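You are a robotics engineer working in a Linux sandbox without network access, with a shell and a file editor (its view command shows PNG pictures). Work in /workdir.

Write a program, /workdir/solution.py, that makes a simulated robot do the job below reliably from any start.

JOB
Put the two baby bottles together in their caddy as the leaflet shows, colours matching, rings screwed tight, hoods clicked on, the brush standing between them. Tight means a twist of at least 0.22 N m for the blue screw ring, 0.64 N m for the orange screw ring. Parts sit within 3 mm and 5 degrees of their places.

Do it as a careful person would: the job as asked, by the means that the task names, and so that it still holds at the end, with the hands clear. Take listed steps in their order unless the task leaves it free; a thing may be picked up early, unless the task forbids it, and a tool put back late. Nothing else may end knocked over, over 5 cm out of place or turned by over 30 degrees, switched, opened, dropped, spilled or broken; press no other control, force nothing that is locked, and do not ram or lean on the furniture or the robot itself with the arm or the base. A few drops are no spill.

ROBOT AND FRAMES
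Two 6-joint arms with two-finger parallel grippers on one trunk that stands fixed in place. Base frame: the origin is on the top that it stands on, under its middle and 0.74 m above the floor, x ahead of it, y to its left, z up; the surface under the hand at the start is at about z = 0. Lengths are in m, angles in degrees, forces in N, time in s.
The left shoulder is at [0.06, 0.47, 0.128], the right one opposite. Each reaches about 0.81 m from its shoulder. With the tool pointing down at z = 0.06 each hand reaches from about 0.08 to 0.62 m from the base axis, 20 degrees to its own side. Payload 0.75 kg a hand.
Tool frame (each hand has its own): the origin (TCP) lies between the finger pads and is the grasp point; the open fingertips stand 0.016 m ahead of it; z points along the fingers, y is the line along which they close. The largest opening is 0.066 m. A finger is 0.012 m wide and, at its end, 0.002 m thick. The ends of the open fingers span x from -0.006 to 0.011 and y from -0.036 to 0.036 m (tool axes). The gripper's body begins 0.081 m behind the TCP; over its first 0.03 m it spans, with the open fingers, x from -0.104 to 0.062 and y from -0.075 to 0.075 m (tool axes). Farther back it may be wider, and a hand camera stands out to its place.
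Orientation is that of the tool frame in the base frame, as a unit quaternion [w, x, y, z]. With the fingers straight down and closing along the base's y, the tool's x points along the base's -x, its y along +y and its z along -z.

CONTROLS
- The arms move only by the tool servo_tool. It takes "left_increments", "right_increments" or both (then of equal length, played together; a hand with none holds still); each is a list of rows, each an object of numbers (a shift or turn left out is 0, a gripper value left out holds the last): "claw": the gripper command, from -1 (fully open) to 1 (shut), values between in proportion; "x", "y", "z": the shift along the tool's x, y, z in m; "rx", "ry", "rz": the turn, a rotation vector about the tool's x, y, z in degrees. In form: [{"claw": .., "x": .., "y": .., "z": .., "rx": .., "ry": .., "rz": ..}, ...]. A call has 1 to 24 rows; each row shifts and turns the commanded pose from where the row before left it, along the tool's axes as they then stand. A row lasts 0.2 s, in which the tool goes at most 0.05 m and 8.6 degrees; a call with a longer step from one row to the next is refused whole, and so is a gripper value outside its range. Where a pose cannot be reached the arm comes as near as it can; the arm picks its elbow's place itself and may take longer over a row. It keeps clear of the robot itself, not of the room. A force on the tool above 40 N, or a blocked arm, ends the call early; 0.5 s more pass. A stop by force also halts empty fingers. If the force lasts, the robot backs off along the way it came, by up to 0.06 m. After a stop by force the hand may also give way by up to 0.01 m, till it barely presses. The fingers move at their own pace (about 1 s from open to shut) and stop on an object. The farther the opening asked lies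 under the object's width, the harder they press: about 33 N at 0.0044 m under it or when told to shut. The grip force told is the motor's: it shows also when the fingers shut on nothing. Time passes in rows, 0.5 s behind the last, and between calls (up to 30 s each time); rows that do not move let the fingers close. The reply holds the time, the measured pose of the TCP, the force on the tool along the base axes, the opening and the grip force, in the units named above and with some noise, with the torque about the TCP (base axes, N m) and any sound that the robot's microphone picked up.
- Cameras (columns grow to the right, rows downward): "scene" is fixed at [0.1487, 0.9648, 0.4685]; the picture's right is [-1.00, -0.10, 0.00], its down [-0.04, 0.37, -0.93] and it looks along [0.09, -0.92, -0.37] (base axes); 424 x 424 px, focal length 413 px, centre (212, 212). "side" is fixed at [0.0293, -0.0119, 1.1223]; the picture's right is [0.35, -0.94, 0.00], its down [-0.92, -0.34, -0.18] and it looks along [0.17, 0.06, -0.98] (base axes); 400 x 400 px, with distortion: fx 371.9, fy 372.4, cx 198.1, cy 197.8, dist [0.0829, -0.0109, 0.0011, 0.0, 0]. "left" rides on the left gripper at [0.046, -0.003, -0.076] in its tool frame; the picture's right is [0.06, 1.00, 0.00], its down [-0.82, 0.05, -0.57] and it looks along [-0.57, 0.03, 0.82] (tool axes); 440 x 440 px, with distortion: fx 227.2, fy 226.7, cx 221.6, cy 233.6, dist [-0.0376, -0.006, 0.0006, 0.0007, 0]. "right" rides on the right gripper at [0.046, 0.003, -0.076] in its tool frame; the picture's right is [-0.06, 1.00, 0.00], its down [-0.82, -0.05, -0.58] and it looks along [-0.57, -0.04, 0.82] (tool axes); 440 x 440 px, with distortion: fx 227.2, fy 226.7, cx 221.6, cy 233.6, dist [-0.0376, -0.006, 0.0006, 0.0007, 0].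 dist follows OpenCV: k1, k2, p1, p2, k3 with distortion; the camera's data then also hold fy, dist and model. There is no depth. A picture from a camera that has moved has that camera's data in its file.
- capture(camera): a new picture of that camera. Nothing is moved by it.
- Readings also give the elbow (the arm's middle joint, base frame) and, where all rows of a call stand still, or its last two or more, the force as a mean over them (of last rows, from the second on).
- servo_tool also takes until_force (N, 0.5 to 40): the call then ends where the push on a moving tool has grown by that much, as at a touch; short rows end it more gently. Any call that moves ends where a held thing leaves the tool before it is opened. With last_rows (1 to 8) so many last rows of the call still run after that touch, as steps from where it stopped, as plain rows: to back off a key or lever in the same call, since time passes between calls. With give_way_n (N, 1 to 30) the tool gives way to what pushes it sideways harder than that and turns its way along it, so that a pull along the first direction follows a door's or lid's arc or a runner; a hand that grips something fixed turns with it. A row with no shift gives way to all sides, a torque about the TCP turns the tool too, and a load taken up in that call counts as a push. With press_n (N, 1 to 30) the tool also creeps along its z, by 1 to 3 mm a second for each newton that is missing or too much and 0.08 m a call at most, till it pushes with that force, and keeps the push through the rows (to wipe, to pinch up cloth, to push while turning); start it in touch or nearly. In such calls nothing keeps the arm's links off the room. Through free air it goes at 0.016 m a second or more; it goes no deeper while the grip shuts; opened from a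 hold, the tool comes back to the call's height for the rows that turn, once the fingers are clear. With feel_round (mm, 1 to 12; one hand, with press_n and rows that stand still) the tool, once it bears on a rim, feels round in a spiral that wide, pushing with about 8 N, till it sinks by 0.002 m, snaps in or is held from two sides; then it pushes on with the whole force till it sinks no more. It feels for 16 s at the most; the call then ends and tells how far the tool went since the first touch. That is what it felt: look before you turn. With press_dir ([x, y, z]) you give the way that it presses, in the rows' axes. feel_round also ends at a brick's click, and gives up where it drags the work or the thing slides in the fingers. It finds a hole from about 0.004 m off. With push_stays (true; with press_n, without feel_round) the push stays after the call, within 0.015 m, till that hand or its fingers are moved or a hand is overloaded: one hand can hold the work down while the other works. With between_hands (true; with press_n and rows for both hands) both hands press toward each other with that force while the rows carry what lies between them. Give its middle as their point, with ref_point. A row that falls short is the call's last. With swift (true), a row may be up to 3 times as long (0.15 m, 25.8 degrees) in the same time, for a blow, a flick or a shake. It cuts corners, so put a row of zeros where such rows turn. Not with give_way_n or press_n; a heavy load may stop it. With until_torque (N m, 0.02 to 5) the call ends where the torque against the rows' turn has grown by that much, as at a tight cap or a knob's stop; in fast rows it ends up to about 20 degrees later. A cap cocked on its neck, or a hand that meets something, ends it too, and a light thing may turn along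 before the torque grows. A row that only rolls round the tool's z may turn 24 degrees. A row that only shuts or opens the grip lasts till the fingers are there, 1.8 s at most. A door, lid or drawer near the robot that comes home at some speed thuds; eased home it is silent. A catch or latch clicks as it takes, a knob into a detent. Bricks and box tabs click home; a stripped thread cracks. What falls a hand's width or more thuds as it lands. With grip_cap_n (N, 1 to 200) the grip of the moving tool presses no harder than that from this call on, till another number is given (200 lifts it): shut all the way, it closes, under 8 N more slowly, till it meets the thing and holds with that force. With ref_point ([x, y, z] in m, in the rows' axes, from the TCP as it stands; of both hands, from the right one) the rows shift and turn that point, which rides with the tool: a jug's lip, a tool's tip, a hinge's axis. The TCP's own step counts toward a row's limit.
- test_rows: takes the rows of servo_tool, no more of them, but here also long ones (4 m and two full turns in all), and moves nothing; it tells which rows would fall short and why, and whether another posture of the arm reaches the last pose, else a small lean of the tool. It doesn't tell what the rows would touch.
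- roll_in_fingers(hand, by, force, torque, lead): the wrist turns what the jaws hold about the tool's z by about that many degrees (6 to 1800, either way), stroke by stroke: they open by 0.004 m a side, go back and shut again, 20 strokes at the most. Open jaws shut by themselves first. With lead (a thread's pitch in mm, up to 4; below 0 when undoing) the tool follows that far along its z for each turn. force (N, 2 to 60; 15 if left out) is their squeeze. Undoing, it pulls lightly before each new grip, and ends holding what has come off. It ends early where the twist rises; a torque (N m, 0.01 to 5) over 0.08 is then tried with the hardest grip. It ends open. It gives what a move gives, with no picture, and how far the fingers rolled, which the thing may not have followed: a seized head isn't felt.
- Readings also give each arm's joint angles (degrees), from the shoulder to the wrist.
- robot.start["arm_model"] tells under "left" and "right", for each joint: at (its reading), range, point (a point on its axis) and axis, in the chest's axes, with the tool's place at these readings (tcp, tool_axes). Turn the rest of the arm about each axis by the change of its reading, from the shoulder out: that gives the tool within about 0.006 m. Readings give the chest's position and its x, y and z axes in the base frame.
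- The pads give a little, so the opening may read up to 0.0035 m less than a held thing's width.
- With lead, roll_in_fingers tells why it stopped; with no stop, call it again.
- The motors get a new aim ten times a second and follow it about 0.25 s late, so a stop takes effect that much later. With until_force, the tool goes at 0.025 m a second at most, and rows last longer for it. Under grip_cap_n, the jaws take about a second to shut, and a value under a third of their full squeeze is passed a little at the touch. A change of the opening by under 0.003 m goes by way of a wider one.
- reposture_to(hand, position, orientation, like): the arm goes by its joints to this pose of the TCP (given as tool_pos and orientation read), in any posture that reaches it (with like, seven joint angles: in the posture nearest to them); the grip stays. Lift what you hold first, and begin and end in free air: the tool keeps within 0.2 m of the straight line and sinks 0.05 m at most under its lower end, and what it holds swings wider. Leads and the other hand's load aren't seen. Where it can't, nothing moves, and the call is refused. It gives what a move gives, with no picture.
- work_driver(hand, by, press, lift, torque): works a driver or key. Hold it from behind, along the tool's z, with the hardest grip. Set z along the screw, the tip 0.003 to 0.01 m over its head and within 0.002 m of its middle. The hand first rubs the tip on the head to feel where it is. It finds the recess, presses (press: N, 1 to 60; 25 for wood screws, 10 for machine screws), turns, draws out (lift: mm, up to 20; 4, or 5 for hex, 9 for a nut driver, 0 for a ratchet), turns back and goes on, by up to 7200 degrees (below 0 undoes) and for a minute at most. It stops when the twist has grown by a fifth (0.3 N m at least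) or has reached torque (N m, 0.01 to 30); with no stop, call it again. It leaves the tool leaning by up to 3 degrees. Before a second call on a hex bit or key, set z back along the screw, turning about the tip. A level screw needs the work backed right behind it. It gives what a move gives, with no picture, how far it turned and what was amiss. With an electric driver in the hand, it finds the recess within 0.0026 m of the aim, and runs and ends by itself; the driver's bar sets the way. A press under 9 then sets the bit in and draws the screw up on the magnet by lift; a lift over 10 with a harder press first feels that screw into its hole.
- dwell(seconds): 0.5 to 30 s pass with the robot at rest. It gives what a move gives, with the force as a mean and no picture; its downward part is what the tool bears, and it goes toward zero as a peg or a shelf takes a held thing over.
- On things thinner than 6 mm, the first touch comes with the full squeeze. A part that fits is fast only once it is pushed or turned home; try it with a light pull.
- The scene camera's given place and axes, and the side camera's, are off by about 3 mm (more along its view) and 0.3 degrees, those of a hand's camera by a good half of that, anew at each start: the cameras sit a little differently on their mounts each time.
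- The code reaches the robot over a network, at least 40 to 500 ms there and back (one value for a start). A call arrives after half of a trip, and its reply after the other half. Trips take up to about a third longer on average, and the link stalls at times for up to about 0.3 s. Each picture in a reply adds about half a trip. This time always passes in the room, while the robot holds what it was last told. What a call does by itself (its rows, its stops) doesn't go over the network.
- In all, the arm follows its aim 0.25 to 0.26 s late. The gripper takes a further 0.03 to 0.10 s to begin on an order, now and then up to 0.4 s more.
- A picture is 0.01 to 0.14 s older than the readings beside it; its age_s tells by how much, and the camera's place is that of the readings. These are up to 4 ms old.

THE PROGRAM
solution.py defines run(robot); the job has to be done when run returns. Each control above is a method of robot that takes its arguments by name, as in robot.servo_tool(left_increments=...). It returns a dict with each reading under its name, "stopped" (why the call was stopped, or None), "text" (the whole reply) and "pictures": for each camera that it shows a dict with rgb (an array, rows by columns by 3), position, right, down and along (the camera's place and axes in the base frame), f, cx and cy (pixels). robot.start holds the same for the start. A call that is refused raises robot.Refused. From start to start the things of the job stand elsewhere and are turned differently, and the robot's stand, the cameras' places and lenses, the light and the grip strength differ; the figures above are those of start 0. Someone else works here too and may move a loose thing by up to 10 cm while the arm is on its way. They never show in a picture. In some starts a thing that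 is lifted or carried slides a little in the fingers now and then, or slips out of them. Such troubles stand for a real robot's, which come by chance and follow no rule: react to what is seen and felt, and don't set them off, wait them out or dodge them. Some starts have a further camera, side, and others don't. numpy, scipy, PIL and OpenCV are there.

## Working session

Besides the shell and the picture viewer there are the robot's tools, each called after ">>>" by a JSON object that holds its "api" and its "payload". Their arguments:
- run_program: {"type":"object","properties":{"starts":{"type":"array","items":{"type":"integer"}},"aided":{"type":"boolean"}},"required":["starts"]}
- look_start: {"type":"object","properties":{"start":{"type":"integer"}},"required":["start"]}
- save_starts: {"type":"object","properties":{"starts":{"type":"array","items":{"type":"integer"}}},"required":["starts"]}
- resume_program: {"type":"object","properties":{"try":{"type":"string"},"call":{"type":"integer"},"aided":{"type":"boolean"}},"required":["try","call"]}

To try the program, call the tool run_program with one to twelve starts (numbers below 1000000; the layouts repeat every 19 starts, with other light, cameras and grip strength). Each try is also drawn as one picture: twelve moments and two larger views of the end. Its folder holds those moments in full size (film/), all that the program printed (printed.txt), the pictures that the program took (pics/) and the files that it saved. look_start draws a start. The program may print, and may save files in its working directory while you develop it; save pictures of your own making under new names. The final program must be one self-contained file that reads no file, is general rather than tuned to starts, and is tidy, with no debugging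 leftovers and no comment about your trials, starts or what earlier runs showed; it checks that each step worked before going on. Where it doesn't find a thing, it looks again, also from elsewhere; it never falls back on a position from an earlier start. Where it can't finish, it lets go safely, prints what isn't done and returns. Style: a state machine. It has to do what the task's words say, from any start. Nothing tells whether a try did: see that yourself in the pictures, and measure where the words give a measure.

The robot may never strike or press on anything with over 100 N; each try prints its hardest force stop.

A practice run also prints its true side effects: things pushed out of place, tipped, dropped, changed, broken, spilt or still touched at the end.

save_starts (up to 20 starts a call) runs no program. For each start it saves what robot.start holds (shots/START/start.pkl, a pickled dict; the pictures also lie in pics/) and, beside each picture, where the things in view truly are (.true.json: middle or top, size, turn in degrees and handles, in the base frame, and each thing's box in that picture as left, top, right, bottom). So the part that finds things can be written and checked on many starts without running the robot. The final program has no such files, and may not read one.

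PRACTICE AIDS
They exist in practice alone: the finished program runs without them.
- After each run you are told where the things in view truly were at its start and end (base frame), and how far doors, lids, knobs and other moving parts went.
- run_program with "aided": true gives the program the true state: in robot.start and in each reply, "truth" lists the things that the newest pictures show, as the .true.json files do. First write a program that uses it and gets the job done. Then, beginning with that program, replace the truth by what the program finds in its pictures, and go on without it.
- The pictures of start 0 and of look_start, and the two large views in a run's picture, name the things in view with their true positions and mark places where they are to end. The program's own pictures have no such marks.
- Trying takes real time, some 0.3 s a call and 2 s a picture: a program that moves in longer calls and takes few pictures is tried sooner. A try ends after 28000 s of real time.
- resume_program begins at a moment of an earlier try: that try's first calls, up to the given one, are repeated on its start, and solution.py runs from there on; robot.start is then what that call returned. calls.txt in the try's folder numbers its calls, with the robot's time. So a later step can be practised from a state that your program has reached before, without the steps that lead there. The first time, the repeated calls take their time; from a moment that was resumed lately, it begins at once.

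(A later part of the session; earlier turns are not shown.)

```bash
cd /workdir; cat src/g_find.py src/h_scene.py
```

```text
ON_TABLE = np.array([0.02, 0.02, 1e-5, 1e-4, 1e-4, 0.4])
ABOUT_ON_TABLE = np.array([0.02, 0.02, 0.001, 0.006, 0.006, 0.4])
LOOSELY = np.array([0.01, 0.01, 0.006, 0.05, 0.05, 0.05])
IN_HAND = np.array([0.002, 0.0005, 0.002, 0.005, 0.04, 0.005])
SURELY_HELD = 0.3
PROBE_HEIGHTS = (0.013, 0.03, 0.064, 0.092)
ALL_WAYS = [np.sqrt(1 - z * z) * flat(2.4 * i) + z * UP for i, z in enumerate(np.linspace(1, -1, 80))]


def outline_in(view, thing, solids, spacing):
    """The visible outline of a thing: its points, their pixels and the directions out of it."""
    scale = norm(thing.middle - view.eye) / view.focal[0]
    points, normals = thing.shape.outline((view.eye - thing.foot) @ thing.axes, spacing * scale)
    points, normals = points @ thing.axes.T + thing.foot, normals @ thing.axes.T
    if not len(points):
        return points, np.zeros((0, 2)), np.zeros((0, 2))
    pixels, across = view.edge_lines(points, unit(cross(points - view.eye, normals)), normals)
    seen = np.flatnonzero((sample(view.open, pixels) > 0.99) & ~solids.hide(view.eye, points + 0.001 * normals))
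    seen = seen[np.unique(pixels[seen] // spacing @ [1, 1000], return_index=True)[1]]
    return points[seen], pixels[seen], across[seen]


def best_views(views, point, count):
    """The nearest views that have the point in the open."""
    showing = [view for view in views if sample(view.open, view.project(point + 0.02 * STAR)).mean() > 0.4]
    return sorted(showing, key=lambda view: norm(view.eye - point))[:count]


def slid_into_colour(thing, views, solids, reach, count=5, directions=np.eye(3)[:2]):
    """Slides a thing along some directions until its outline best encloses its colour; with a score."""
    shifts = np.mgrid[(slice(-count, count + 1),) * len(directions)].reshape(len(directions), -1).T * reach / count
    total, number = np.zeros(len(shifts)), np.zeros(len(shifts))
    for view in views:
        scale = norm(thing.middle - view.eye) / view.focal[0]
        points, pixels, across = outline_in(view, thing, solids, max(3.0, 0.005 / scale))
        if len(points):
            moves = view.project(points + 0.004 * directions[:, None]) - pixels
            pixels, gap = pixels + np.tensordot(shifts / 0.004, moves, 1), across * max(2.0, 0.7 * reach / count / scale)
            colour = view.colour(thing.colour)
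            total += (sample(colour, pixels - gap) - sample(colour, pixels + gap)).sum(1)
            number += len(points)
    scores = total / (number + 10)
    return thing.at(thing.foot + shifts[scores.argmax()] @ directions), scores.max()


def colour_edges(view, colour, pixels, across, reach):
    """For each pixel: the offset to the colour's edge, how clear it is, and how well its sides match."""
    steps = np.arange(-reach - 3, reach + 3.01, 0.5)
    spots = pixels[:, None] + steps[:, None] * across[:, None]
    along = across[:, None, ::-1] * [1, -1]
    tints = sum(sample(view.tints, spots + shift * along) for shift in (-1, 0, 1)) / 3
    match, steps = sample(view.colour(colour), spots), steps[6:-6]
    change = norm(tints[:, 8:-4] - tints[:, 4:-8]) * (sample(view.open, spots[:, 10:-2]) > 0.99)
    fitting = (0.1 + 0.9 * match[:, 2:-10]) * (1 - 0.7 * match[:, 12:])
    peaks = np.pad((change[:, 1:-1] >= change[:, :-2]) & (change[:, 1:-1] > change[:, 2:]), ((0, 0), (1, 1)))
    merit = peaks * fitting * np.minimum(change, 10 + 0.2 * change)
    best = np.clip(np.argmax(merit * np.exp(-0.5 * (steps / (1.2 * reach)) ** 2), 1), 1, len(steps) - 2)
    rows = np.arange(len(pixels))
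    a, b, c = (change[rows, best + i] for i in (-1, 0, 1))
    offsets = steps[best] + 0.5 * np.clip(0.5 * (a - c) / np.minimum(a - 2 * b + c, -1e-6), -1, 1)
    return offsets, np.clip(merit[rows, best] / 6 - 0.15, 0, 1), np.minimum(1.6 * fitting[rows, best], 1)


def fitted(thing, views, solids, spread, reaches=(4, 2.5, 2, 2), frame=np.eye(3)):
    """Fits a thing's outline to the edges in the views, shifting and turning it within the spread.

    Returns it with its support: the share of its visible outline that lies on an edge.
    """
    x, pivot, start, support = np.zeros(6), thing.middle, thing, 0.0
    for reach in reaches:
        H, g, hits, shown = np.diag(spread ** -2.0), x / spread ** 2, 0.0, 12
        for view in views:
            points, pixels, across = outline_in(view, thing, solids, 2.0)
            if len(points) < 5:
                continue
            offsets, clear, matching = colour_edges(view, thing.colour, pixels, across, reach)
            blur = max(0.7, 0.0005 * view.focal[0] / norm(thing.middle - view.eye))
            pull = np.sum((view.project(points + 1e-5 * np.eye(3)[:, None]) - pixels) * across, -1).T / 1e-5
            J = np.hstack([pull @ frame, cross(points - thing.middle, pull) @ frame])
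            weight = 0.3 * clear / ((reach / 4) ** 2 + offsets ** 2)
            H, g = H + J.T * weight @ J, g - J.T * weight @ offsets
            hits, shown = hits + np.sum(clear * matching * np.exp(-0.5 * (offsets / blur) ** 2)), shown + len(points)
        x, support = x - np.linalg.solve(H, g), hits / shown
        swing = turn(frame @ x[3:])
        thing = start.at(pivot + frame @ x[:3] + swing @ (start.foot - pivot), swing @ start.axes)
    return thing, support


def colour_spots(colour, views, centre, reach, solids=None, heights=PROBE_HEIGHTS, cell=0.006):
    """Places on the table above which most of the views see a colour, the likeliest first."""
    low, high = np.maximum(centre[:2] - reach, [-0.1, -0.6]), np.minimum(centre[:2] + reach, [0.7, 0.6])
    spots = []
    for height in heights:
        grid = np.moveaxis(np.mgrid[low[0]:high[0]:cell, low[1]:high[1]:cell, height:1:1][..., 0], 0, -1)
        votes, voters = np.zeros(grid.shape[:2], np.float32), np.full(grid.shape[:2], 0.02 * len(views) ** 1.5, np.float32)
        for view in views:
            pixels, weight = view.project(grid), np.minimum(0.4 / norm(grid - view.eye), 1.3) ** 2
            votes += weight * sample(view.colour(colour), pixels)
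            voters += weight * sample(view.open, pixels)
        share = cv2.GaussianBlur(votes / voters, (0, 0), 0.009 / cell) - cv2.GaussianBlur(votes / voters, (0, 0), 0.045 / cell)
        peaks = (share == cv2.dilate(share, np.ones((7, 7)))) & (share > 0.12)
        spots += zip(share[peaks], grid[peaks])
    distinct = []
    for _, spot in sorted(spots, key=lambda s: -s[0]):
        apart = all(norm(spot[:2] - other[:2]) > 0.018 for other in distinct)
        if apart and (solids is None or solids.distance(spot[None])[0] > 0):
            distinct.append(spot)
    return distinct


def resting(part, spot, axis):
    """The part at rest on the table with its middle above the spot."""
    foot = spot - axis * part.shape.height / 2
    return part.at(np.r_[foot[:2], part.shape.lowest(axis)], aligning(UP, axis))


def rest_axes(part, fallen):
    """The directions that a part's axis can have on the table."""
    if not fallen:
        return [UP]
    (r0, h0), (r1, h1) = part.shape.profile[list(part.shape.lying)]
    rise = np.arctan2(r1 - r0, h1 - h0)
    return [-UP] * (part.kind != "brush") + [np.cos(rise) * flat(a) + np.sin(rise) * UP for a in np.arange(0, 360, 20) * DEG]


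def guesses_at(part, spot, fallen):
    """The poses worth trying for a part at a spot, each with the freedom it has."""
    guesses = [(resting(part, spot, axis), ON_TABLE) for axis in rest_axes(part, fallen)]
    if part.kind == "tube" and not fallen:
        guesses.append((part.at(np.r_[spot[:2], 0.011]), LOOSELY))
    if part.kind == "brush" and not fallen:
        guesses = [(part.at(np.r_[spot[:2], 0.006]), ON_TABLE)]
    return guesses


def best_fit(guesses, views, solids, reach=0.024):
    """The best of some guessed poses of a thing after fitting it, with its support."""
    views = best_views(views, guesses[0][0].middle, 8)
    rough = [(*slid_into_colour(thing, views[:5], solids, reach), spread) for thing, spread in guesses]
    best = None, 0.0
    for thing, score, spread in sorted(rough, key=lambda r: -r[1])[:3]:
        if score > 0.12:
            for finer in (reach, reach, reach / 6) if thing.kind == "stand" else (reach / 6,):
                thing, _ = slid_into_colour(thing, views, solids, finer, 4)
            best = max(best, fitted(thing, views, solids, spread), key=lambda fit: fit[1])
    return best


def askew_fit(part, spot, views, solids):
    """Fits a part near a spot that may lean or lie on other things in any way; with its support."""
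    views = best_views(views, spot, 8)

    def tried(middle, axes, reach, count):
        poses = [part.at(middle - axis * part.shape.height / 2, aligning(UP, axis)) for axis in axes]
        return sorted((slid_into_colour(pose, views[:4], solids, reach, count, np.eye(3)) for pose in poses), key=lambda r: -r[1])
    best = None, 0.0
    for pose, score in tried(spot, ALL_WAYS, 0.032, 4)[:4]:
        for step in (0.2, 0.1, 0.05) * int(score > 0.1):
            nearby = [pose.axis] + [unit(pose.axis + step * pose.axes @ flat(a)) for a in np.arange(6) * np.pi / 3]
            pose, score = tried(pose.middle, nearby, 0.06 * step, 3)[0]
        best = max(best, fitted(pose, views, solids, LOOSELY), key=lambda fit: fit[1])
    return best


def bristles_up(brush, views):
    """The handle of a fallen brush fits either way round; the bristles are where the pictures are rough."""
    def roughness(pose):
        lines = pose.foot + np.outer(np.linspace(0.116, 0.156, 21), pose.axis) + 0.005 * STAR[:, None]
        steps = [np.diff(np.log(sample(view.white, view.project(lines)) + 0.05))
                 for view in best_views(views, lines.mean((0, 1)), 5)]
        return np.median(np.abs(steps)) if steps else 0.04
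    return max(brush, brush.at(brush.foot + 0.112 * brush.axis, brush.axes * [1, -1, -1]), key=roughness)


def held_fit(part, view, solids):
    """Fits a part between the fingers, where it may have slid or swung; with its support."""
    p, R = view.tool
    downward = R @ (-R[2] * [1, 0, 1])
    slid = [fitted(part.at(part.foot + by * downward), [view], solids, IN_HAND, (6, 4, 2.5, 2), R)
            for by in (0, 0.003, 0.006, 0.009)]
    best = max(slid, key=lambda fit: fit[1] + 0.08 * (fit is slid[0]))
    if best[1] < SURELY_HELD:
        swings = [turn(R[:, 1] * angle) for angle in np.arange(-40, 41, 10) * DEG]
        rough = [slid_into_colour(part.swung(swing, p), [view], solids, 0.014, 7, R.T[::2]) for swing in swings]
        for pose, _ in sorted(rough, key=lambda r: -r[1])[:3]:
            pose, support = fitted(pose, [view], solids, 2 * IN_HAND, (8, 6, 4, 2.5, 2), R)
            best = (pose, support) if support > max(best[1] + 0.05, SURELY_HELD + 0.15) else best
    return best


PART_COLOURS = {"bottle": ("blue", "orange"), "tube": ("green", "green"), "teat": ("cream", "cream"),
                "ring": ("blue", "orange"), "hood": ("blue", "orange"), "brush": ("purple",)}
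PRINTS = {"blue": np.array([0.045, -0.073, 0.044]), "orange": np.array([0.156, -0.073, 0.044])}
PRINT_FACING = np.array([0, -np.sin(60 * DEG), np.cos(60 * DEG)])
TABLE_MIDDLE = np.array([0.25, 0.0, 0.0])
GONE, FOUND, LIKELY, CERTAIN = 0.18, 0.33, 0.48, 0.62
SLOTS = [(kind, well) for kind in ("bottle", "tube", "teat", "ring", "hood") for well in WELL_OFFSET] + [("brush", None)]
SEAT_HEIGHT = {"bottle": 0.008, "tube": 0.064, "teat": 0.135, "ring": 0.120, "hood": 0.136, "brush": 0.008}
NECK_HEIGHT = 0.13


class Scene:
    """What is known to stand where. A part in doubt keeps its last place as an obstacle."""

    def __init__(self):
        self.caddy, self.stand, self.leaflet = None, None, None
        self.parts = [Thing(kind, colour) for kind, colours in PART_COLOURS.items() for colour in colours]
        self.doubted, self.seated, self.caddy_lost = list(self.parts), {}, False

    @property
    def loose(self):
        return [part for part in self.parts if part not in self.seated.values()]

    @property
    def known(self):
        return not self.doubted and not self.caddy_lost and self.stand is not None and self.leaflet is not None

    def things(self, *without):
        known = [self.caddy, self.stand, self.leaflet, *self.parts]
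        return [t for t in known if t is not None and t.foot is not None and t not in without]

    def solids(self, *without):
        return Solids(FIXTURES + self.things(*without))

    def around(self, pose, part):
        """The things that a hand must keep clear of at a part: not those that it sits on."""
        return self.things(part, *(t for t in self.seated.values() if norm((t.middle - pose.middle)[:2]) < 0.03))

    def seat(self, slot, part):
        """The pose of a part in its slot: over the well's middle, or over the part that goes before it."""
        kind, well = slot
        centre = self.caddy.foot + self.caddy.axes[:, 0] * WELL_OFFSET.get(well, 0)
        for under in SLOTS[:SLOTS.index(slot)]:
            if under[1] == well:
                centre = self.seated[under].centre_at(NECK_HEIGHT)
        return part.at(np.r_[centre[:2], SEAT_HEIGHT[kind]], np.eye(3))

    def part_for(self, slot):
        """A loose part for a slot; of two that are alike, the one that lies more toward that well."""
        kind, well = slot
        fitting = [part for part in self.loose if part.kind == kind and (part.colour == well or part.colour not in WELL_OFFSET)]
        toward = self.caddy.axes[:, 0] * WELL_OFFSET.get(well, 0)
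        return max(fitting, key=lambda part: np.inf if part in self.doubted else part.middle @ toward)

    def doubt(self, part):
        self.seated = {slot: other for slot, other in self.seated.items() if other is not part}
        self.doubted = [other for other in self.doubted if other is not part] + [part]

    def track_caddy(self, views):
        """Fits the caddy again, with what it holds, and notes if it is not where it should be seen."""
        caddy, fitting, in_sight = tracked_caddy(self.caddy, views, self.solids(self.caddy))
        self.caddy_lost = in_sight >= 60 and fitting < 0.3 * in_sight
        if self.caddy_lost:
            caddy, fitting, in_sight = tracked_caddy(sought_caddy(self.caddy, views), views,
                                                     self.solids(self.caddy, *self.seated.values()))
        if fitting > max(60, 0.4 * in_sight):
            swing, self.caddy_lost = caddy.axes @ self.caddy.axes.T, False
            for part in self.seated.values():
                part.move_to(part.at(caddy.foot + swing @ (part.foot - self.caddy.foot), swing @ part.axes))
            self.caddy.move_to(caddy)

    def find_stand(self, views):
        """Fits the stand wherever there is wood, and where it was before."""
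        stand, solids = Thing("stand", "wood"), self.solids(self.stand)
        turns = [about_z(a) for a in np.arange(0, 180, 12) * DEG]
        fits = [best_fit([(stand.at(spot * [1, 1, 0], axes), ON_TABLE) for axes in turns], views, solids, 0.03)
                for spot in colour_spots("wood", views, TABLE_MIDDLE, 0.6, solids, (0.04,))[:4]]
        fits += [best_fit([(self.stand, ON_TABLE)], views, solids)] if self.stand else []
        stand, support = max(fits, key=lambda fit: fit[1], default=(None, 0))
        self.stand = stand if support > FOUND else self.stand

    def find_leaflet(self, views):
        """Places the leaflet by the two large discs that are printed on it."""
        solids, discs = self.solids(self.leaflet), []
        spread = np.array([0.02, 0.02, 0.003, 0.02, 0.02, 0.3])
        for colour, place in PRINTS.items():
            fits = [best_fit([(Thing("print", colour, spot, aligning(UP, about_z(a) @ PRINT_FACING)), spread)
                              for a in np.arange(-120, -59, 15) * DEG], views, solids)
                    for spot in colour_spots(colour, views, TABLE_MIDDLE + [0.4, 0, 0], 0.35, solids, (place[2],))[:4]]
            discs.append([fit for fit in fits if fit[1] > 0.2])
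        spacing = norm(PRINTS["orange"] - PRINTS["blue"])
        pairs = [(a + b, one.foot, other.foot) for one, a in discs[0] for other, b in discs[1]
                 if abs(norm(one.foot - other.foot) - spacing) < 0.006]
        if pairs:
            _, blue, orange = max(pairs, key=lambda pair: pair[0])
            axes = about_z(np.arctan2(*(orange - blue)[1::-1]))
            self.leaflet = Thing("leaflet", foot=(blue - axes @ PRINTS["blue"]) * [1, 1, 0], axes=axes)

    def freedom(self, part):
        """A part that rests on the table can only slide and spin."""
        if part.kind == "brush" and part.axis[2] > 0.9:
            return np.array([0.002, 0.002, 0.0005, 0.02, 0.02, 0.02])
        off_level = min(abs(part.axis[2] - axis[2]) for axis in [UP] + rest_axes(part, True)[:2])
        resting_level = off_level < 0.002 + 0.03 * norm(part.axis[:2])
        return ABOUT_ON_TABLE if resting_level and abs(part.foot[2] - part.shape.lowest(part.axis)) < 0.003 else LOOSELY

    def in_seat(self, slot, part, views):
        """Looks for a part at its seat and notes where it is. Returns whether it sits right, or None if it is not there."""
        seat, solids = self.seat(slot, part), self.solids(part)
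        pose, support = best_fit([(seat, LOOSELY)], views, solids, 0.008)
        if support < FOUND:
            return None
        level, level_support = fitted(seat.at(np.r_[pose.middle[:2], seat.foot[2]]), views, solids, ABOUT_ON_TABLE)
        upright = abs(pose.middle[2] - seat.middle[2]) < 0.0025 and angle_between(pose.axis, UP) < 4 * DEG
        flush = upright or level_support > 0.85 * support
        part.move_to(seat.at(np.r_[level.middle[:2], seat.foot[2]]) if flush else pose)
        if flush and norm(part.foot - seat.foot) < (0.003 if part.kind == "teat" else 0.005):
            self.seated[slot] = part
        return slot in self.seated

    def confirm(self, part, views):
        """Fits a part again where it was, a lying one also rolled a little; returns whether it is still there."""
        solids, freedom = self.solids(part), self.freedom(part)
        rolls = np.array([0, -7, 7, -14, 14] if norm(part.axis[:2]) > 0.5 else [0]) * DEG
        guesses = [(part.swung(about_z(roll), part.middle), freedom) for roll in rolls]
        fits = fitted(part, views, solids, freedom), best_fit(guesses, views, solids, 0.012)
        pose, support = max(fits, key=lambda fit: fit[1] + 0.05 * (fit is fits[0]))
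        if support > FOUND:
            ray = unit(pose.middle - views[0].eye)
            range_unsure = len(views) == 1 and abs(ray[2]) < 0.6
            part.move_to(pose.at(pose.foot - range_unsure * ray * (ray @ (pose.middle - part.middle))))
        return support > FOUND

    def search(self, views):
        """Looks for the parts in doubt: first for standing ones, then for fallen ones, last for those that lie askew."""
        for colour in dict.fromkeys(part.colour for part in self.doubted):
            holder = self.stand if colour == "purple" else None
            spots, fits = colour_spots(colour, views, TABLE_MIDDLE, 0.6, self.solids(*self.doubted, holder))[:9], []
            for fallen, spot in itertools.product((False, True), spots):
                if self.solids(*self.doubted, holder).distance(spot[None])[0] > 0:
                    fits += [best_fit(guesses_at(part, spot, fallen), views, self.solids(*self.doubted))
                             for part in self.wanted(colour)]
                    self.accept(fits, CERTAIN)
            self.accept(fits, LIKELY)
            if self.wanted(colour):
                solids = self.solids(*self.doubted)
                for spot in colour_spots(colour, views, TABLE_MIDDLE, 0.45, solids, np.arange(0.015, 0.2, 0.025))[:5]:
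                    askew = [askew_fit(part, spot, views, solids) for part in self.wanted(colour)]
                    fits += [(pose, support - (0.05 if self.leans(pose) else 0.15)) for pose, support in askew if pose]
            self.accept(fits, FOUND)
            for brush in self.loose:
                if brush.colour == colour == "purple" and brush not in self.doubted and brush.axis[2] < 0.9:
                    brush.move_to(bristles_up(brush, views))

    def wanted(self, colour):
        """The parts of a colour that are in doubt, one of each kind."""
        return list({part.kind: part for part in self.doubted if part.colour == colour}.values())

    def accept(self, fits, enough):
        """Gives the well supported poses to the parts in doubt that were nearest to them."""
        for pose, support in sorted(fits, key=lambda fit: -fit[1]):
            takers = [part for part in self.doubted if support > enough and (part.kind, part.colour) == (pose.kind, pose.colour)]
            if takers and self.has_room(pose):
                taker = min(takers, key=lambda part: 1.0 if part.foot is None else norm(part.middle - pose.middle))
                taker.move_to(pose)
                self.doubted.remove(taker)

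    def leans(self, pose):
        return gap_between(pose, self.solids(*self.doubted)) < 0.006

    def has_room(self, pose):
        """Whether a part could be there without reaching into the table or into something solid."""
        hollow = [self.caddy, *self.seated.values()] if pose.middle[2] > CADDY_TOP else []
        hollow += [self.stand] * (pose.kind == "brush")
        copies = [part for part in self.things(*self.doubted)
                  if part.colour == pose.colour and norm(part.heart - pose.heart) < 0.023]
        above_table = pose.foot[2] - pose.shape.lowest(pose.axis) > -0.004
        return above_table and not copies and gap_between(pose, self.solids(*self.doubted, *hollow)) > -0.009

    def review(self, views):
        """Fits the parts that could have been pushed; doubts those that are not where they should be seen."""
        tops = {well: part for (_, well), part in sorted(self.seated.items(), key=lambda item: SLOTS.index(item[0]))}
        for part in self.loose + [part for part in tops.values() if part.kind in ("bottle", "tube", "teat")]:
            if part not in self.doubted:
                near, solids = best_views(views, part.middle, 8), self.solids(part)
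                pose, support = fitted(part, near, solids, self.freedom(part), (3, 2, 2))
                if support > FOUND and part in self.loose:
                    part.move_to(pose)
                if support < GONE and sum(len(outline_in(view, part, solids, 2.0)[0]) for view in near) > 80:
                    self.doubt(part)

    def take_stock(self, views):
        """Finds what is missing in the views; returns whether everything is known."""
        self.find_stand(views)
        if not self.leaflet:
            self.find_leaflet(views)
        self.search(views)
        missing = len(self.doubted)
        self.review(views)
        if len(self.doubted) > missing:
            self.search(views)
        return self.known
```

```bash
cd /workdir; cat src/i_grip.py src/j_crew.py
```

```text
# --------------------------------------------------------------------------------------- grips

PAD = np.array([0.002, 0.0, 0.010])
IN_VIEW = np.array([-0.04, 0.0, 0.06])
SPIN_STEP = 15 * DEG
TILTS = np.array([0, *(sign * tilt for tilt in (10, 20, *range(30, 180, 15)) for sign in (1, -1)), 180]) * DEG
UPRIGHT_TILTS = np.array([0, 10, 20, 30, 40, 50]) * DEG
PARK = np.array([0, -25, 95, 0, 100, 0]) * DEG
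HOVER = 0.075
PITCH_COST = 80 * DEG
AWKWARD = 6.0
LEAST_ROOM = 0.14
# Where a part is gripped: its width there, and how near its foot the fingers may come.
GRIP_SITE = {"bottle": (0.0432, 0.103), "tube": (0.042, 0.063), "teat": (0.0336, 0.0055), "ring": (0.0554, 0.004),
             "hood": (0.056, 0.008), "brush": (0.0152, 0.101)}
SPARE_SITES = {"brush": [(0.0132, 0.128)]}
TURNING_SITES = {"bottle": [(0.0542, 0.015), (0.0542, 0.06)], "tube": [(0.0076, 0.008), (0.0076, 0.035)],
                 "brush": [(0.0152, 0.005), (0.0152, 0.05)]}
HOLDING_SITE = (0.0542, 0.057)

Station = collections.namedtuple("Station", "cost side grip way path")


class Grip:
    """How a hand holds a part: the part's pose in the tool frame, and its width between the fingers."""

    def __init__(self, part, width, lowest, tilt, pad=PAD, play=0.014):
        axes = facing(0, tilt).T
        height = lowest + max(0.016 - pad[2], 0) * max(np.cos(tilt), 0) + 0.007 * abs(np.sin(tilt))
        self.held, self.width, self.tilt = part.at(pad - height * axes[:, 2], axes), width, tilt
        self.opening = min(width + play, FULL_GAP) if width else 0.0

    def suits_hand(self):
        """Whether the part keeps clear of the hand, and no bristles hide it from the hand's camera."""
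        balls = hand_balls(max(self.width, 0.017))
        gaps = Solids([self.held]).distance(balls[:, :3]) - balls[:, 3]
        hidden = self.held.kind == "brush" and -50 * DEG < self.tilt < -15 * DEG
        return not hidden and gaps[:-2 * len(FINGER_BALLS)].min() > 0.004 and gaps.min() > -0.003

    def tool_near(self, pose, R):
        """The tool's pose, with axes as near to R as may be, when the part has this pose."""
        R = aligning(R @ self.held.axis, pose.axis) @ R
        p = pose.foot - R @ self.held.foot
        fingers = placed(hand_balls(self.opening)[-2 * len(FINGER_BALLS):], p, R)
        return p + UP * np.clip(0.003 - np.min(fingers[:, 2] - fingers[:, 3]), 0, 0.004), R

    def tools_around(self, pose):
        """The tool's poses all around the part, clockwise."""
        leaning = norm(pose.axis[:2]) > 0.2
        axes = about_z(np.arctan2(pose.axis[1], pose.axis[0]) * leaning) @ about_y(angle_between(pose.axis, UP))
        return [self.tool_near(pose, axes @ about_z(-spin) @ self.held.axes.T) for spin in np.arange(0, 2 * np.pi, SPIN_STEP)]

    def part_at(self, p, R):
        return self.held.at(p + R @ self.held.foot, R @ self.held.axes)

    def take(self, pose, p, R):
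        """Notes where the part lies in the hand."""
        self.held = pose.at(R.T @ (pose.foot - p), R.T @ pose.axes)

    def centre(self):
        """Closing fingers bring the part midway between them."""
        axis = self.held.axis
        self.held = self.held.at(self.held.foot * [1, 0, 1], aligning(axis, unit(axis * [1, 0, 1])) @ self.held.axes)


def strain(path):
    """A cost for postures near the end of a joint's range, of the arm's reach or of the wrist's bend."""
    if not all(within_limits(q, 2 * DEG) and outreach(q) > 0.1 for q in path) or np.abs(path - path[0]).max() > 50 * DEG:
        return np.inf
    spare = np.minimum(path - JOINT_LOW, JOINT_HIGH - path)
    spare[:, 4] = np.minimum(spare[:, 4], np.abs(path[:, 4]) - STRAIGHT_WRIST)
    return np.square(np.maximum(1 - spare / (np.array([20, 15, 30, 25, 15, 25]) * DEG), 0)).sum(1).max() + 0.2 * (path[0, 4] < 0)


def from_above(p, R):
    return [p, p + 0.4 * HOVER * UP, p + HOVER * UP]


def from_behind(p, R):
    back = p - 0.055 * R[:, 2]
    return [p, back, back + HOVER * UP]


def in_the_air(p, R):
    return [p]


def cheapest(stations):
    return min(filter(None, stations), key=lambda station: station.cost, default=None)


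def longest_run(stations):
    """The longest row of neighbouring stations that an arm can pass through in one go."""
    runs = [[]]
    for station in stations * 2:
        if not station or (runs[-1] and np.abs(station.path[0] - runs[-1][-1].path[0]).max() > 40 * DEG):
            runs.append([])
        runs[-1] += [station] if station else []
    return max(runs, key=len)


class Planner:
    """Chooses arms, grips and postures, away from the stations at which a step has failed."""

    def __init__(self, arms, scene):
        self.arms, self.scene, self.failed = arms, scene, []

    def stations(self, side, grip, pose, things, way=from_above, other=None, least_room=LEAST_ROOM):
        """The ways in which an arm can get at a part in this pose; None stands for each that fails."""
        chain, hand = self.arms[side].chain, hand_balls(grip.opening)
        other = mirrored(OTHER[side], PARK) if other is None else other
        space = Space(chain, hand, things, arm_balls(self.arms[OTHER[side]].chain, other, hand_balls(FULL_GAP)))
        margins = np.full(LINKS + len(hand), 0.03)
        margins[FINGERS] = 0.014

        def station(p, R):
            height = (hand[:, :3] @ R[2] + p[2] - hand[:, 3]) / margins[LINKS:]
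            palm_height = height[:-2 * len(FINGER_BALLS)]
            if height.min() < max(least_room, 0) or palm_height.min() < max(least_room, 0) + 0.15:
                return None
            path = [chain.posture(point, R) for point in way(p, R)]
            if any(q is None for q in path):
                return None
            path = min(np.array(path), np.array([flipped(q) for q in path]), key=strain)
            if strain(path) == np.inf:
                return None
            room = np.r_[space.gaps(path).min(0) / margins, palm_height]
            if room.min() < least_room:
                return None
            cost = np.sum(np.maximum(1 - room, 0) ** 3) + strain(path) + angle_between(R[:, 2], -UP) / PITCH_COST
            cost += sum(np.exp(-(travel(path[0], bad.path[0]) / 0.12) ** 2) for bad in self.failed if bad.side == side)
            return Station(cost, side, grip, way, path)
        return [station(p, R) for p, R in grip.tools_around(pose)]

    def reachable(self, side, grip, pose, part, way=from_above, least_room=LEAST_ROOM):
        """The stations at which an arm gets at a part in this pose."""
        things = self.scene.things() if way is in_the_air else self.scene.around(pose, part)
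        return list(filter(None, self.stations(side, grip, pose, things, way, least_room=least_room)))

    def nearest(self, stations, start=None):
        """The best of some stations, with the cost of getting there added; or None."""
        return cheapest(s._replace(cost=s.cost + 0.4 * travel(self.arms[s.side].q if start is None else start, s.path[-1]))
                        for s in stations)

    def transfer(self, holds, source, target, reachable):
        """The best station to pick a part up at, with a hold that can also put it down; with the whole cost."""
        best = None
        for side, grip in holds:
            least = sum(abs(angle_between(pose.axis, UP) - abs(grip.tilt)) for pose in (source, target)) / PITCH_COST
            pick = (not best or least < best.cost) and self.nearest(reachable(side, grip, source))
            place = pick and self.nearest(reachable(side, grip, target), pick.path[-1])
            best = cheapest([best, place and pick._replace(cost=pick.cost + place.cost)])
        return best

    def rests(self, part):
        """Poses for a part on free spots of the table, the handiest first."""
        spots = TABLE_SPOTS[(TABLE_SPOTS[:, 0] > 0.1) & (np.abs(TABLE_SPOTS[:, 1]) < 0.38)]
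        room = np.minimum(self.scene.solids(part).distance(spots + 0.015 * UP), 0.1)
        chosen = []
        for i in np.argsort(0.15 * norm(spots - TABLE_MIDDLE) - room):
            apart = all(norm(spots[i] - spot) > 0.1 for spot in chosen)
            if apart and room[i] > part.shape.height / 2 + 0.015 and len(chosen) < 5:
                chosen.append(spots[i])
        ends = [end for end in (UP, -UP) if part.kind != "brush" and (part.axis[2] < -0.9 if end[2] < 0 else part.kind != "tube")]
        return [resting(part, spot, axis) for spot in chosen for axis in ends + rest_axes(part, True)[1::2]]

    def next_move(self, part, seat):
        """What to pick up, at which station, and where to take it; a part that is hemmed in has its neighbours moved first."""
        gaps = {other: gap_between(other, Solids([part]))
                for other in self.scene.loose if other is not part and other.kind != "brush"}
        neighbours = [(other, rest) for other in sorted(gaps, key=gaps.get) if gaps[other] < 0.04
                      for rest in self.rests(other)[:1]]
        for cramped in (False, True):
            for moved, target in [(part, seat)] + neighbours:
                station, target = self.fetching(moved, target, cramped)
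                if station:
                    return moved, station, target
        return part, None, None

    def fetching(self, part, target, cramped):
        """Where to pick a part up and where to take it: to its target, or else to a free spot for a better grip."""
        def holds_at(sites):
            grips = [Grip(part, *site, tilt, play=0.007 if cramped else 0.014) for site in sites for tilt in TILTS]
            return [(side, grip) for grip in grips if grip.suits_hand() for side in SIDES]
        reachable = functools.cache(functools.partial(self.reachable, part=part, least_room=-0.1 if cramped else LEAST_ROOM))
        holds = holds_at([GRIP_SITE[part.kind], *SPARE_SITES.get(part.kind, [])])
        direct = self.transfer(holds, part, target, reachable)
        if direct and direct.cost < AWKWARD:
            return direct, target
        others = holds_at(TURNING_SITES.get(part.kind, []))
        firsts, seconds = ([hold for hold in some if reachable(*hold, pose)]
                           for some, pose in ((holds + others, part), (holds, target)))
        options = [(direct.cost, direct, target)] if direct else []
        for rest in self.rests(part):
            first = self.transfer(firsts, part, rest, reachable)
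            second = first and self.transfer(seconds, rest, target, reachable)
            options += [(first.cost + (second.cost if second else 3 * AWKWARD), first, rest)] if first else []
            if sum(cost < 3 * AWKWARD for cost, *_ in options) > 8:
                break
        return min(options, key=lambda option: option[0], default=(0, None, None))[1:]

    def upright_stations(self, part, site, pad=PAD, way=from_above, sides=SIDES):
        """All stations at a standing part, for the least tilts that have any."""
        found = []
        for tilt in UPRIGHT_TILTS:
            if not found or tilt / PITCH_COST < cheapest(found).cost:
                grip = Grip(part, *site, tilt, pad)
                found += [station for side in sides for station in self.reachable(side, grip, part, part, way)]
        if not found:
            raise Trouble(f"no arm can get at the {part}")
        return found

    def viewpoints(self, part, side):
        """Postures from which an arm sees a part from near by, and from two directions if it can."""
        top = part.middle + UP * min(part.shape.height * abs(part.axis[2]) / 2, 0.04)
        found = self.upright_stations(part.at(top, np.eye(3)), (FULL_GAP, 0.0), IN_VIEW, in_the_air, [side])
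        first = self.nearest(found).path[0]
        ahead = self.arms[side].chain.pose(first)[1][:, 0]
        others = [s for s in found if angle_between(self.arms[side].chain.pose(s.path[0])[1][:, 0], ahead) > 70 * DEG]
        return [first, self.nearest(others, first).path[0]] if others else [first]

    def stroke(self, ring, side, wanted, other=None):
        """The best row of stations along which an arm can turn a ring, with its cost."""
        best = np.inf, []
        for tilt in UPRIGHT_TILTS:
            grip = Grip(ring, *GRIP_SITE["ring"], tilt, PAD * [0, 0, 1])
            run = longest_run(self.stations(side, grip, ring, self.scene.around(ring, ring), other=other))
            count = min(len(run), int(wanted / SPIN_STEP) + 1)
            for part in (run[i:i + count] for i in range(len(run) - count + 1) if count > 1):
                cost = np.mean([station.cost for station in part]) + wanted / SPIN_STEP / (count - 1) / 2
                best = min(best, (cost, part), key=lambda option: option[0])
        return best

    def running_down(self, ring):
        _, stroke = min((self.stroke(ring, side, 300 * DEG) for side in SIDES), key=lambda option: option[0])
        if not stroke:
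            raise Trouble(f"no arm can turn the {ring}")
        return stroke

    def tightening(self, bottle, ring):
        """A station for one arm to hold the bottle from the side, and a stroke for the other."""
        grip, options = Grip(bottle, *HOLDING_SITE, 90 * DEG, np.array([0, 0, 0.004])), []
        for side in SIDES:
            for hold in sorted(self.reachable(side, grip, bottle, bottle, from_behind), key=lambda s: s.cost)[:3]:
                cost, stroke = self.stroke(ring, OTHER[side], 45 * DEG, hold.path[0])
                options += [(hold.cost + cost, hold, stroke)] * bool(stroke)
        if not options:
            raise Trouble(f"the arms cannot hold the {bottle} and turn its ring")
        return min(options, key=lambda option: option[0])[1:]


# ------------------------------------------------------------------------------- moves and looks

EMPTY = 0.003
SURVEY = np.array([[3, -35, 132, -48, 71, 62], [-5, -14, 110, -40, 107, 127], [-10, 0, 86, -2, 103, 80],
                   [-63, 32, 29, 11, 114, 92], [-92, -52, 121, 24, 116, 19], [-95, 4, 84, 25, 94, 7],
                   [-80, 20, 50, -1, 102, -130], [-67, -40, 108, -6, 92, -89]]) * DEG
SURVEY_CHANGES = np.array([[0, 0, 0, 0, 0, 0], [8, -3, 0, 0, -8, 25], [-6, -3, 0, 8, 3, -25]]) * DEG
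# Until the things are found, the arms keep out of all the room that they might take up.
SHAPES["unseen"] = Block(560, [(-600, 0), (600, 0), (600, 165), (-600, 165)])
UNSEEN = [Thing("unseen", foot=TABLE_MIDDLE),
          *(Thing("leaflet", foot=np.array([0.47, y, 0.0]), axes=about_z(-90 * DEG)) for y in (-0.2, 0.2))]


class Crew:
    """The two arms at work in the scene: travelling, looking, closing in on a part and backing off."""

    def __init__(self, robot):
        self.link = Link(robot)
        self.arms, self.scene = self.link.arms, Scene()
        self.grey = {side: np.zeros(2) for side in SIDES}
        self.engaged = {}

    def look(self, arm):
        picture = self.link.call("capture", camera=arm.side)["pictures"][arm.side]
        view = View(picture, arm.side, arm.joints_read(), arm.gap, arm.errors)
        view.grey = self.grey[arm.side]
        return view

    def go(self, arm, goal, carried=None, grip=None, unseen=()):
        """Takes an arm, and what it carries, along a free way to a posture."""
        other, hand = self.arms[OTHER[arm.side]], hand_balls(arm.gap)
        if other.side not in self.engaged and not self.is_parked(other) and not np.array_equal(goal, mirrored(arm.side, PARK)):
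            self.park(other, unseen)
        if carried:
            hand = np.vstack([hand, placed(carried.shape.balls, grip.held.foot, grip.held.axes)])
        things = self.scene.things(carried) + list(unseen)
        way = Space(arm.chain, hand, things, arm_balls(other.chain, other.q, hand_balls(other.gap))).route(arm.q, goal)
        if way is None:
            raise Trouble(f"the {arm.side} arm finds no free way")
        arm.travel(way)

    def is_parked(self, arm):
        return np.abs(arm.q - mirrored(arm.side, PARK)).max() < 5 * DEG

    def park(self, arm, unseen=()):
        if not self.is_parked(arm):
            self.go(arm, mirrored(arm.side, PARK), unseen=unseen)

    def tour(self, arm, round_number):
        """Pictures of the whole table from above; each round looks from slightly different places."""
        arm.set_gap(FULL_GAP)
        views = []
        for q in SURVEY + SURVEY_CHANGES[round_number % len(SURVEY_CHANGES)]:
            self.go(arm, mirrored(arm.side, q), unseen=UNSEEN if self.scene.leaflet is None else ())
            views.append(self.look(arm))
        self.grey[arm.side][:] = np.median(np.vstack([view.table_chroma() for view in views]), 0)
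        return views

    def views_from(self, arm, postures):
        arm.set_gap(FULL_GAP)
        views = []
        for q in postures:
            self.go(arm, q)
            views.append(self.look(arm))
        return views

    def arrive(self, station):
        """Brings an arm to the outer end of a station's way."""
        arm = self.arms[station.side]
        arm.set_gap(station.grip.opening)
        self.go(arm, station.path[-1])
        return arm

    def close_in(self, station, pose):
        """Moves the open hand along the station's way until its fingers are around the part."""
        arm = self.arms[station.side]
        self.engaged[arm.side] = station
        p, R = station.grip.tool_near(pose, arm.chain.pose(station.path[0])[1])
        near = station.way(p, R)[1]
        arm.settle(np.r_[near[:2], arm.pose[0][2]], R, across=0.004, along=0.02, point=PAD, tries=2)
        arm.slide(near, R)
        arm.settle(near, R, across=0.0018, along=0.005, point=PAD)
        if arm.grope(p, R):
            raise Trouble(f"the {arm.side} hand touched something beside the {pose}")
        arm.settle(p, R, across=0.0012, along=0.0013, point=PAD)

    def back_off(self, arm):
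        """Lets go and leaves along the way that the hand came."""
        station = self.engaged.pop(arm.side, None)
        if station:
            arm.relax()
            if arm.gap > EMPTY:
                arm.set_gap(max(station.grip.opening, arm.gap_asked or 0))
            p, R = arm.pose
            for point in station.way(p, R)[1:] if station.way is from_behind else [p + HOVER * UP]:
                arm.reach_for(point, R)
```

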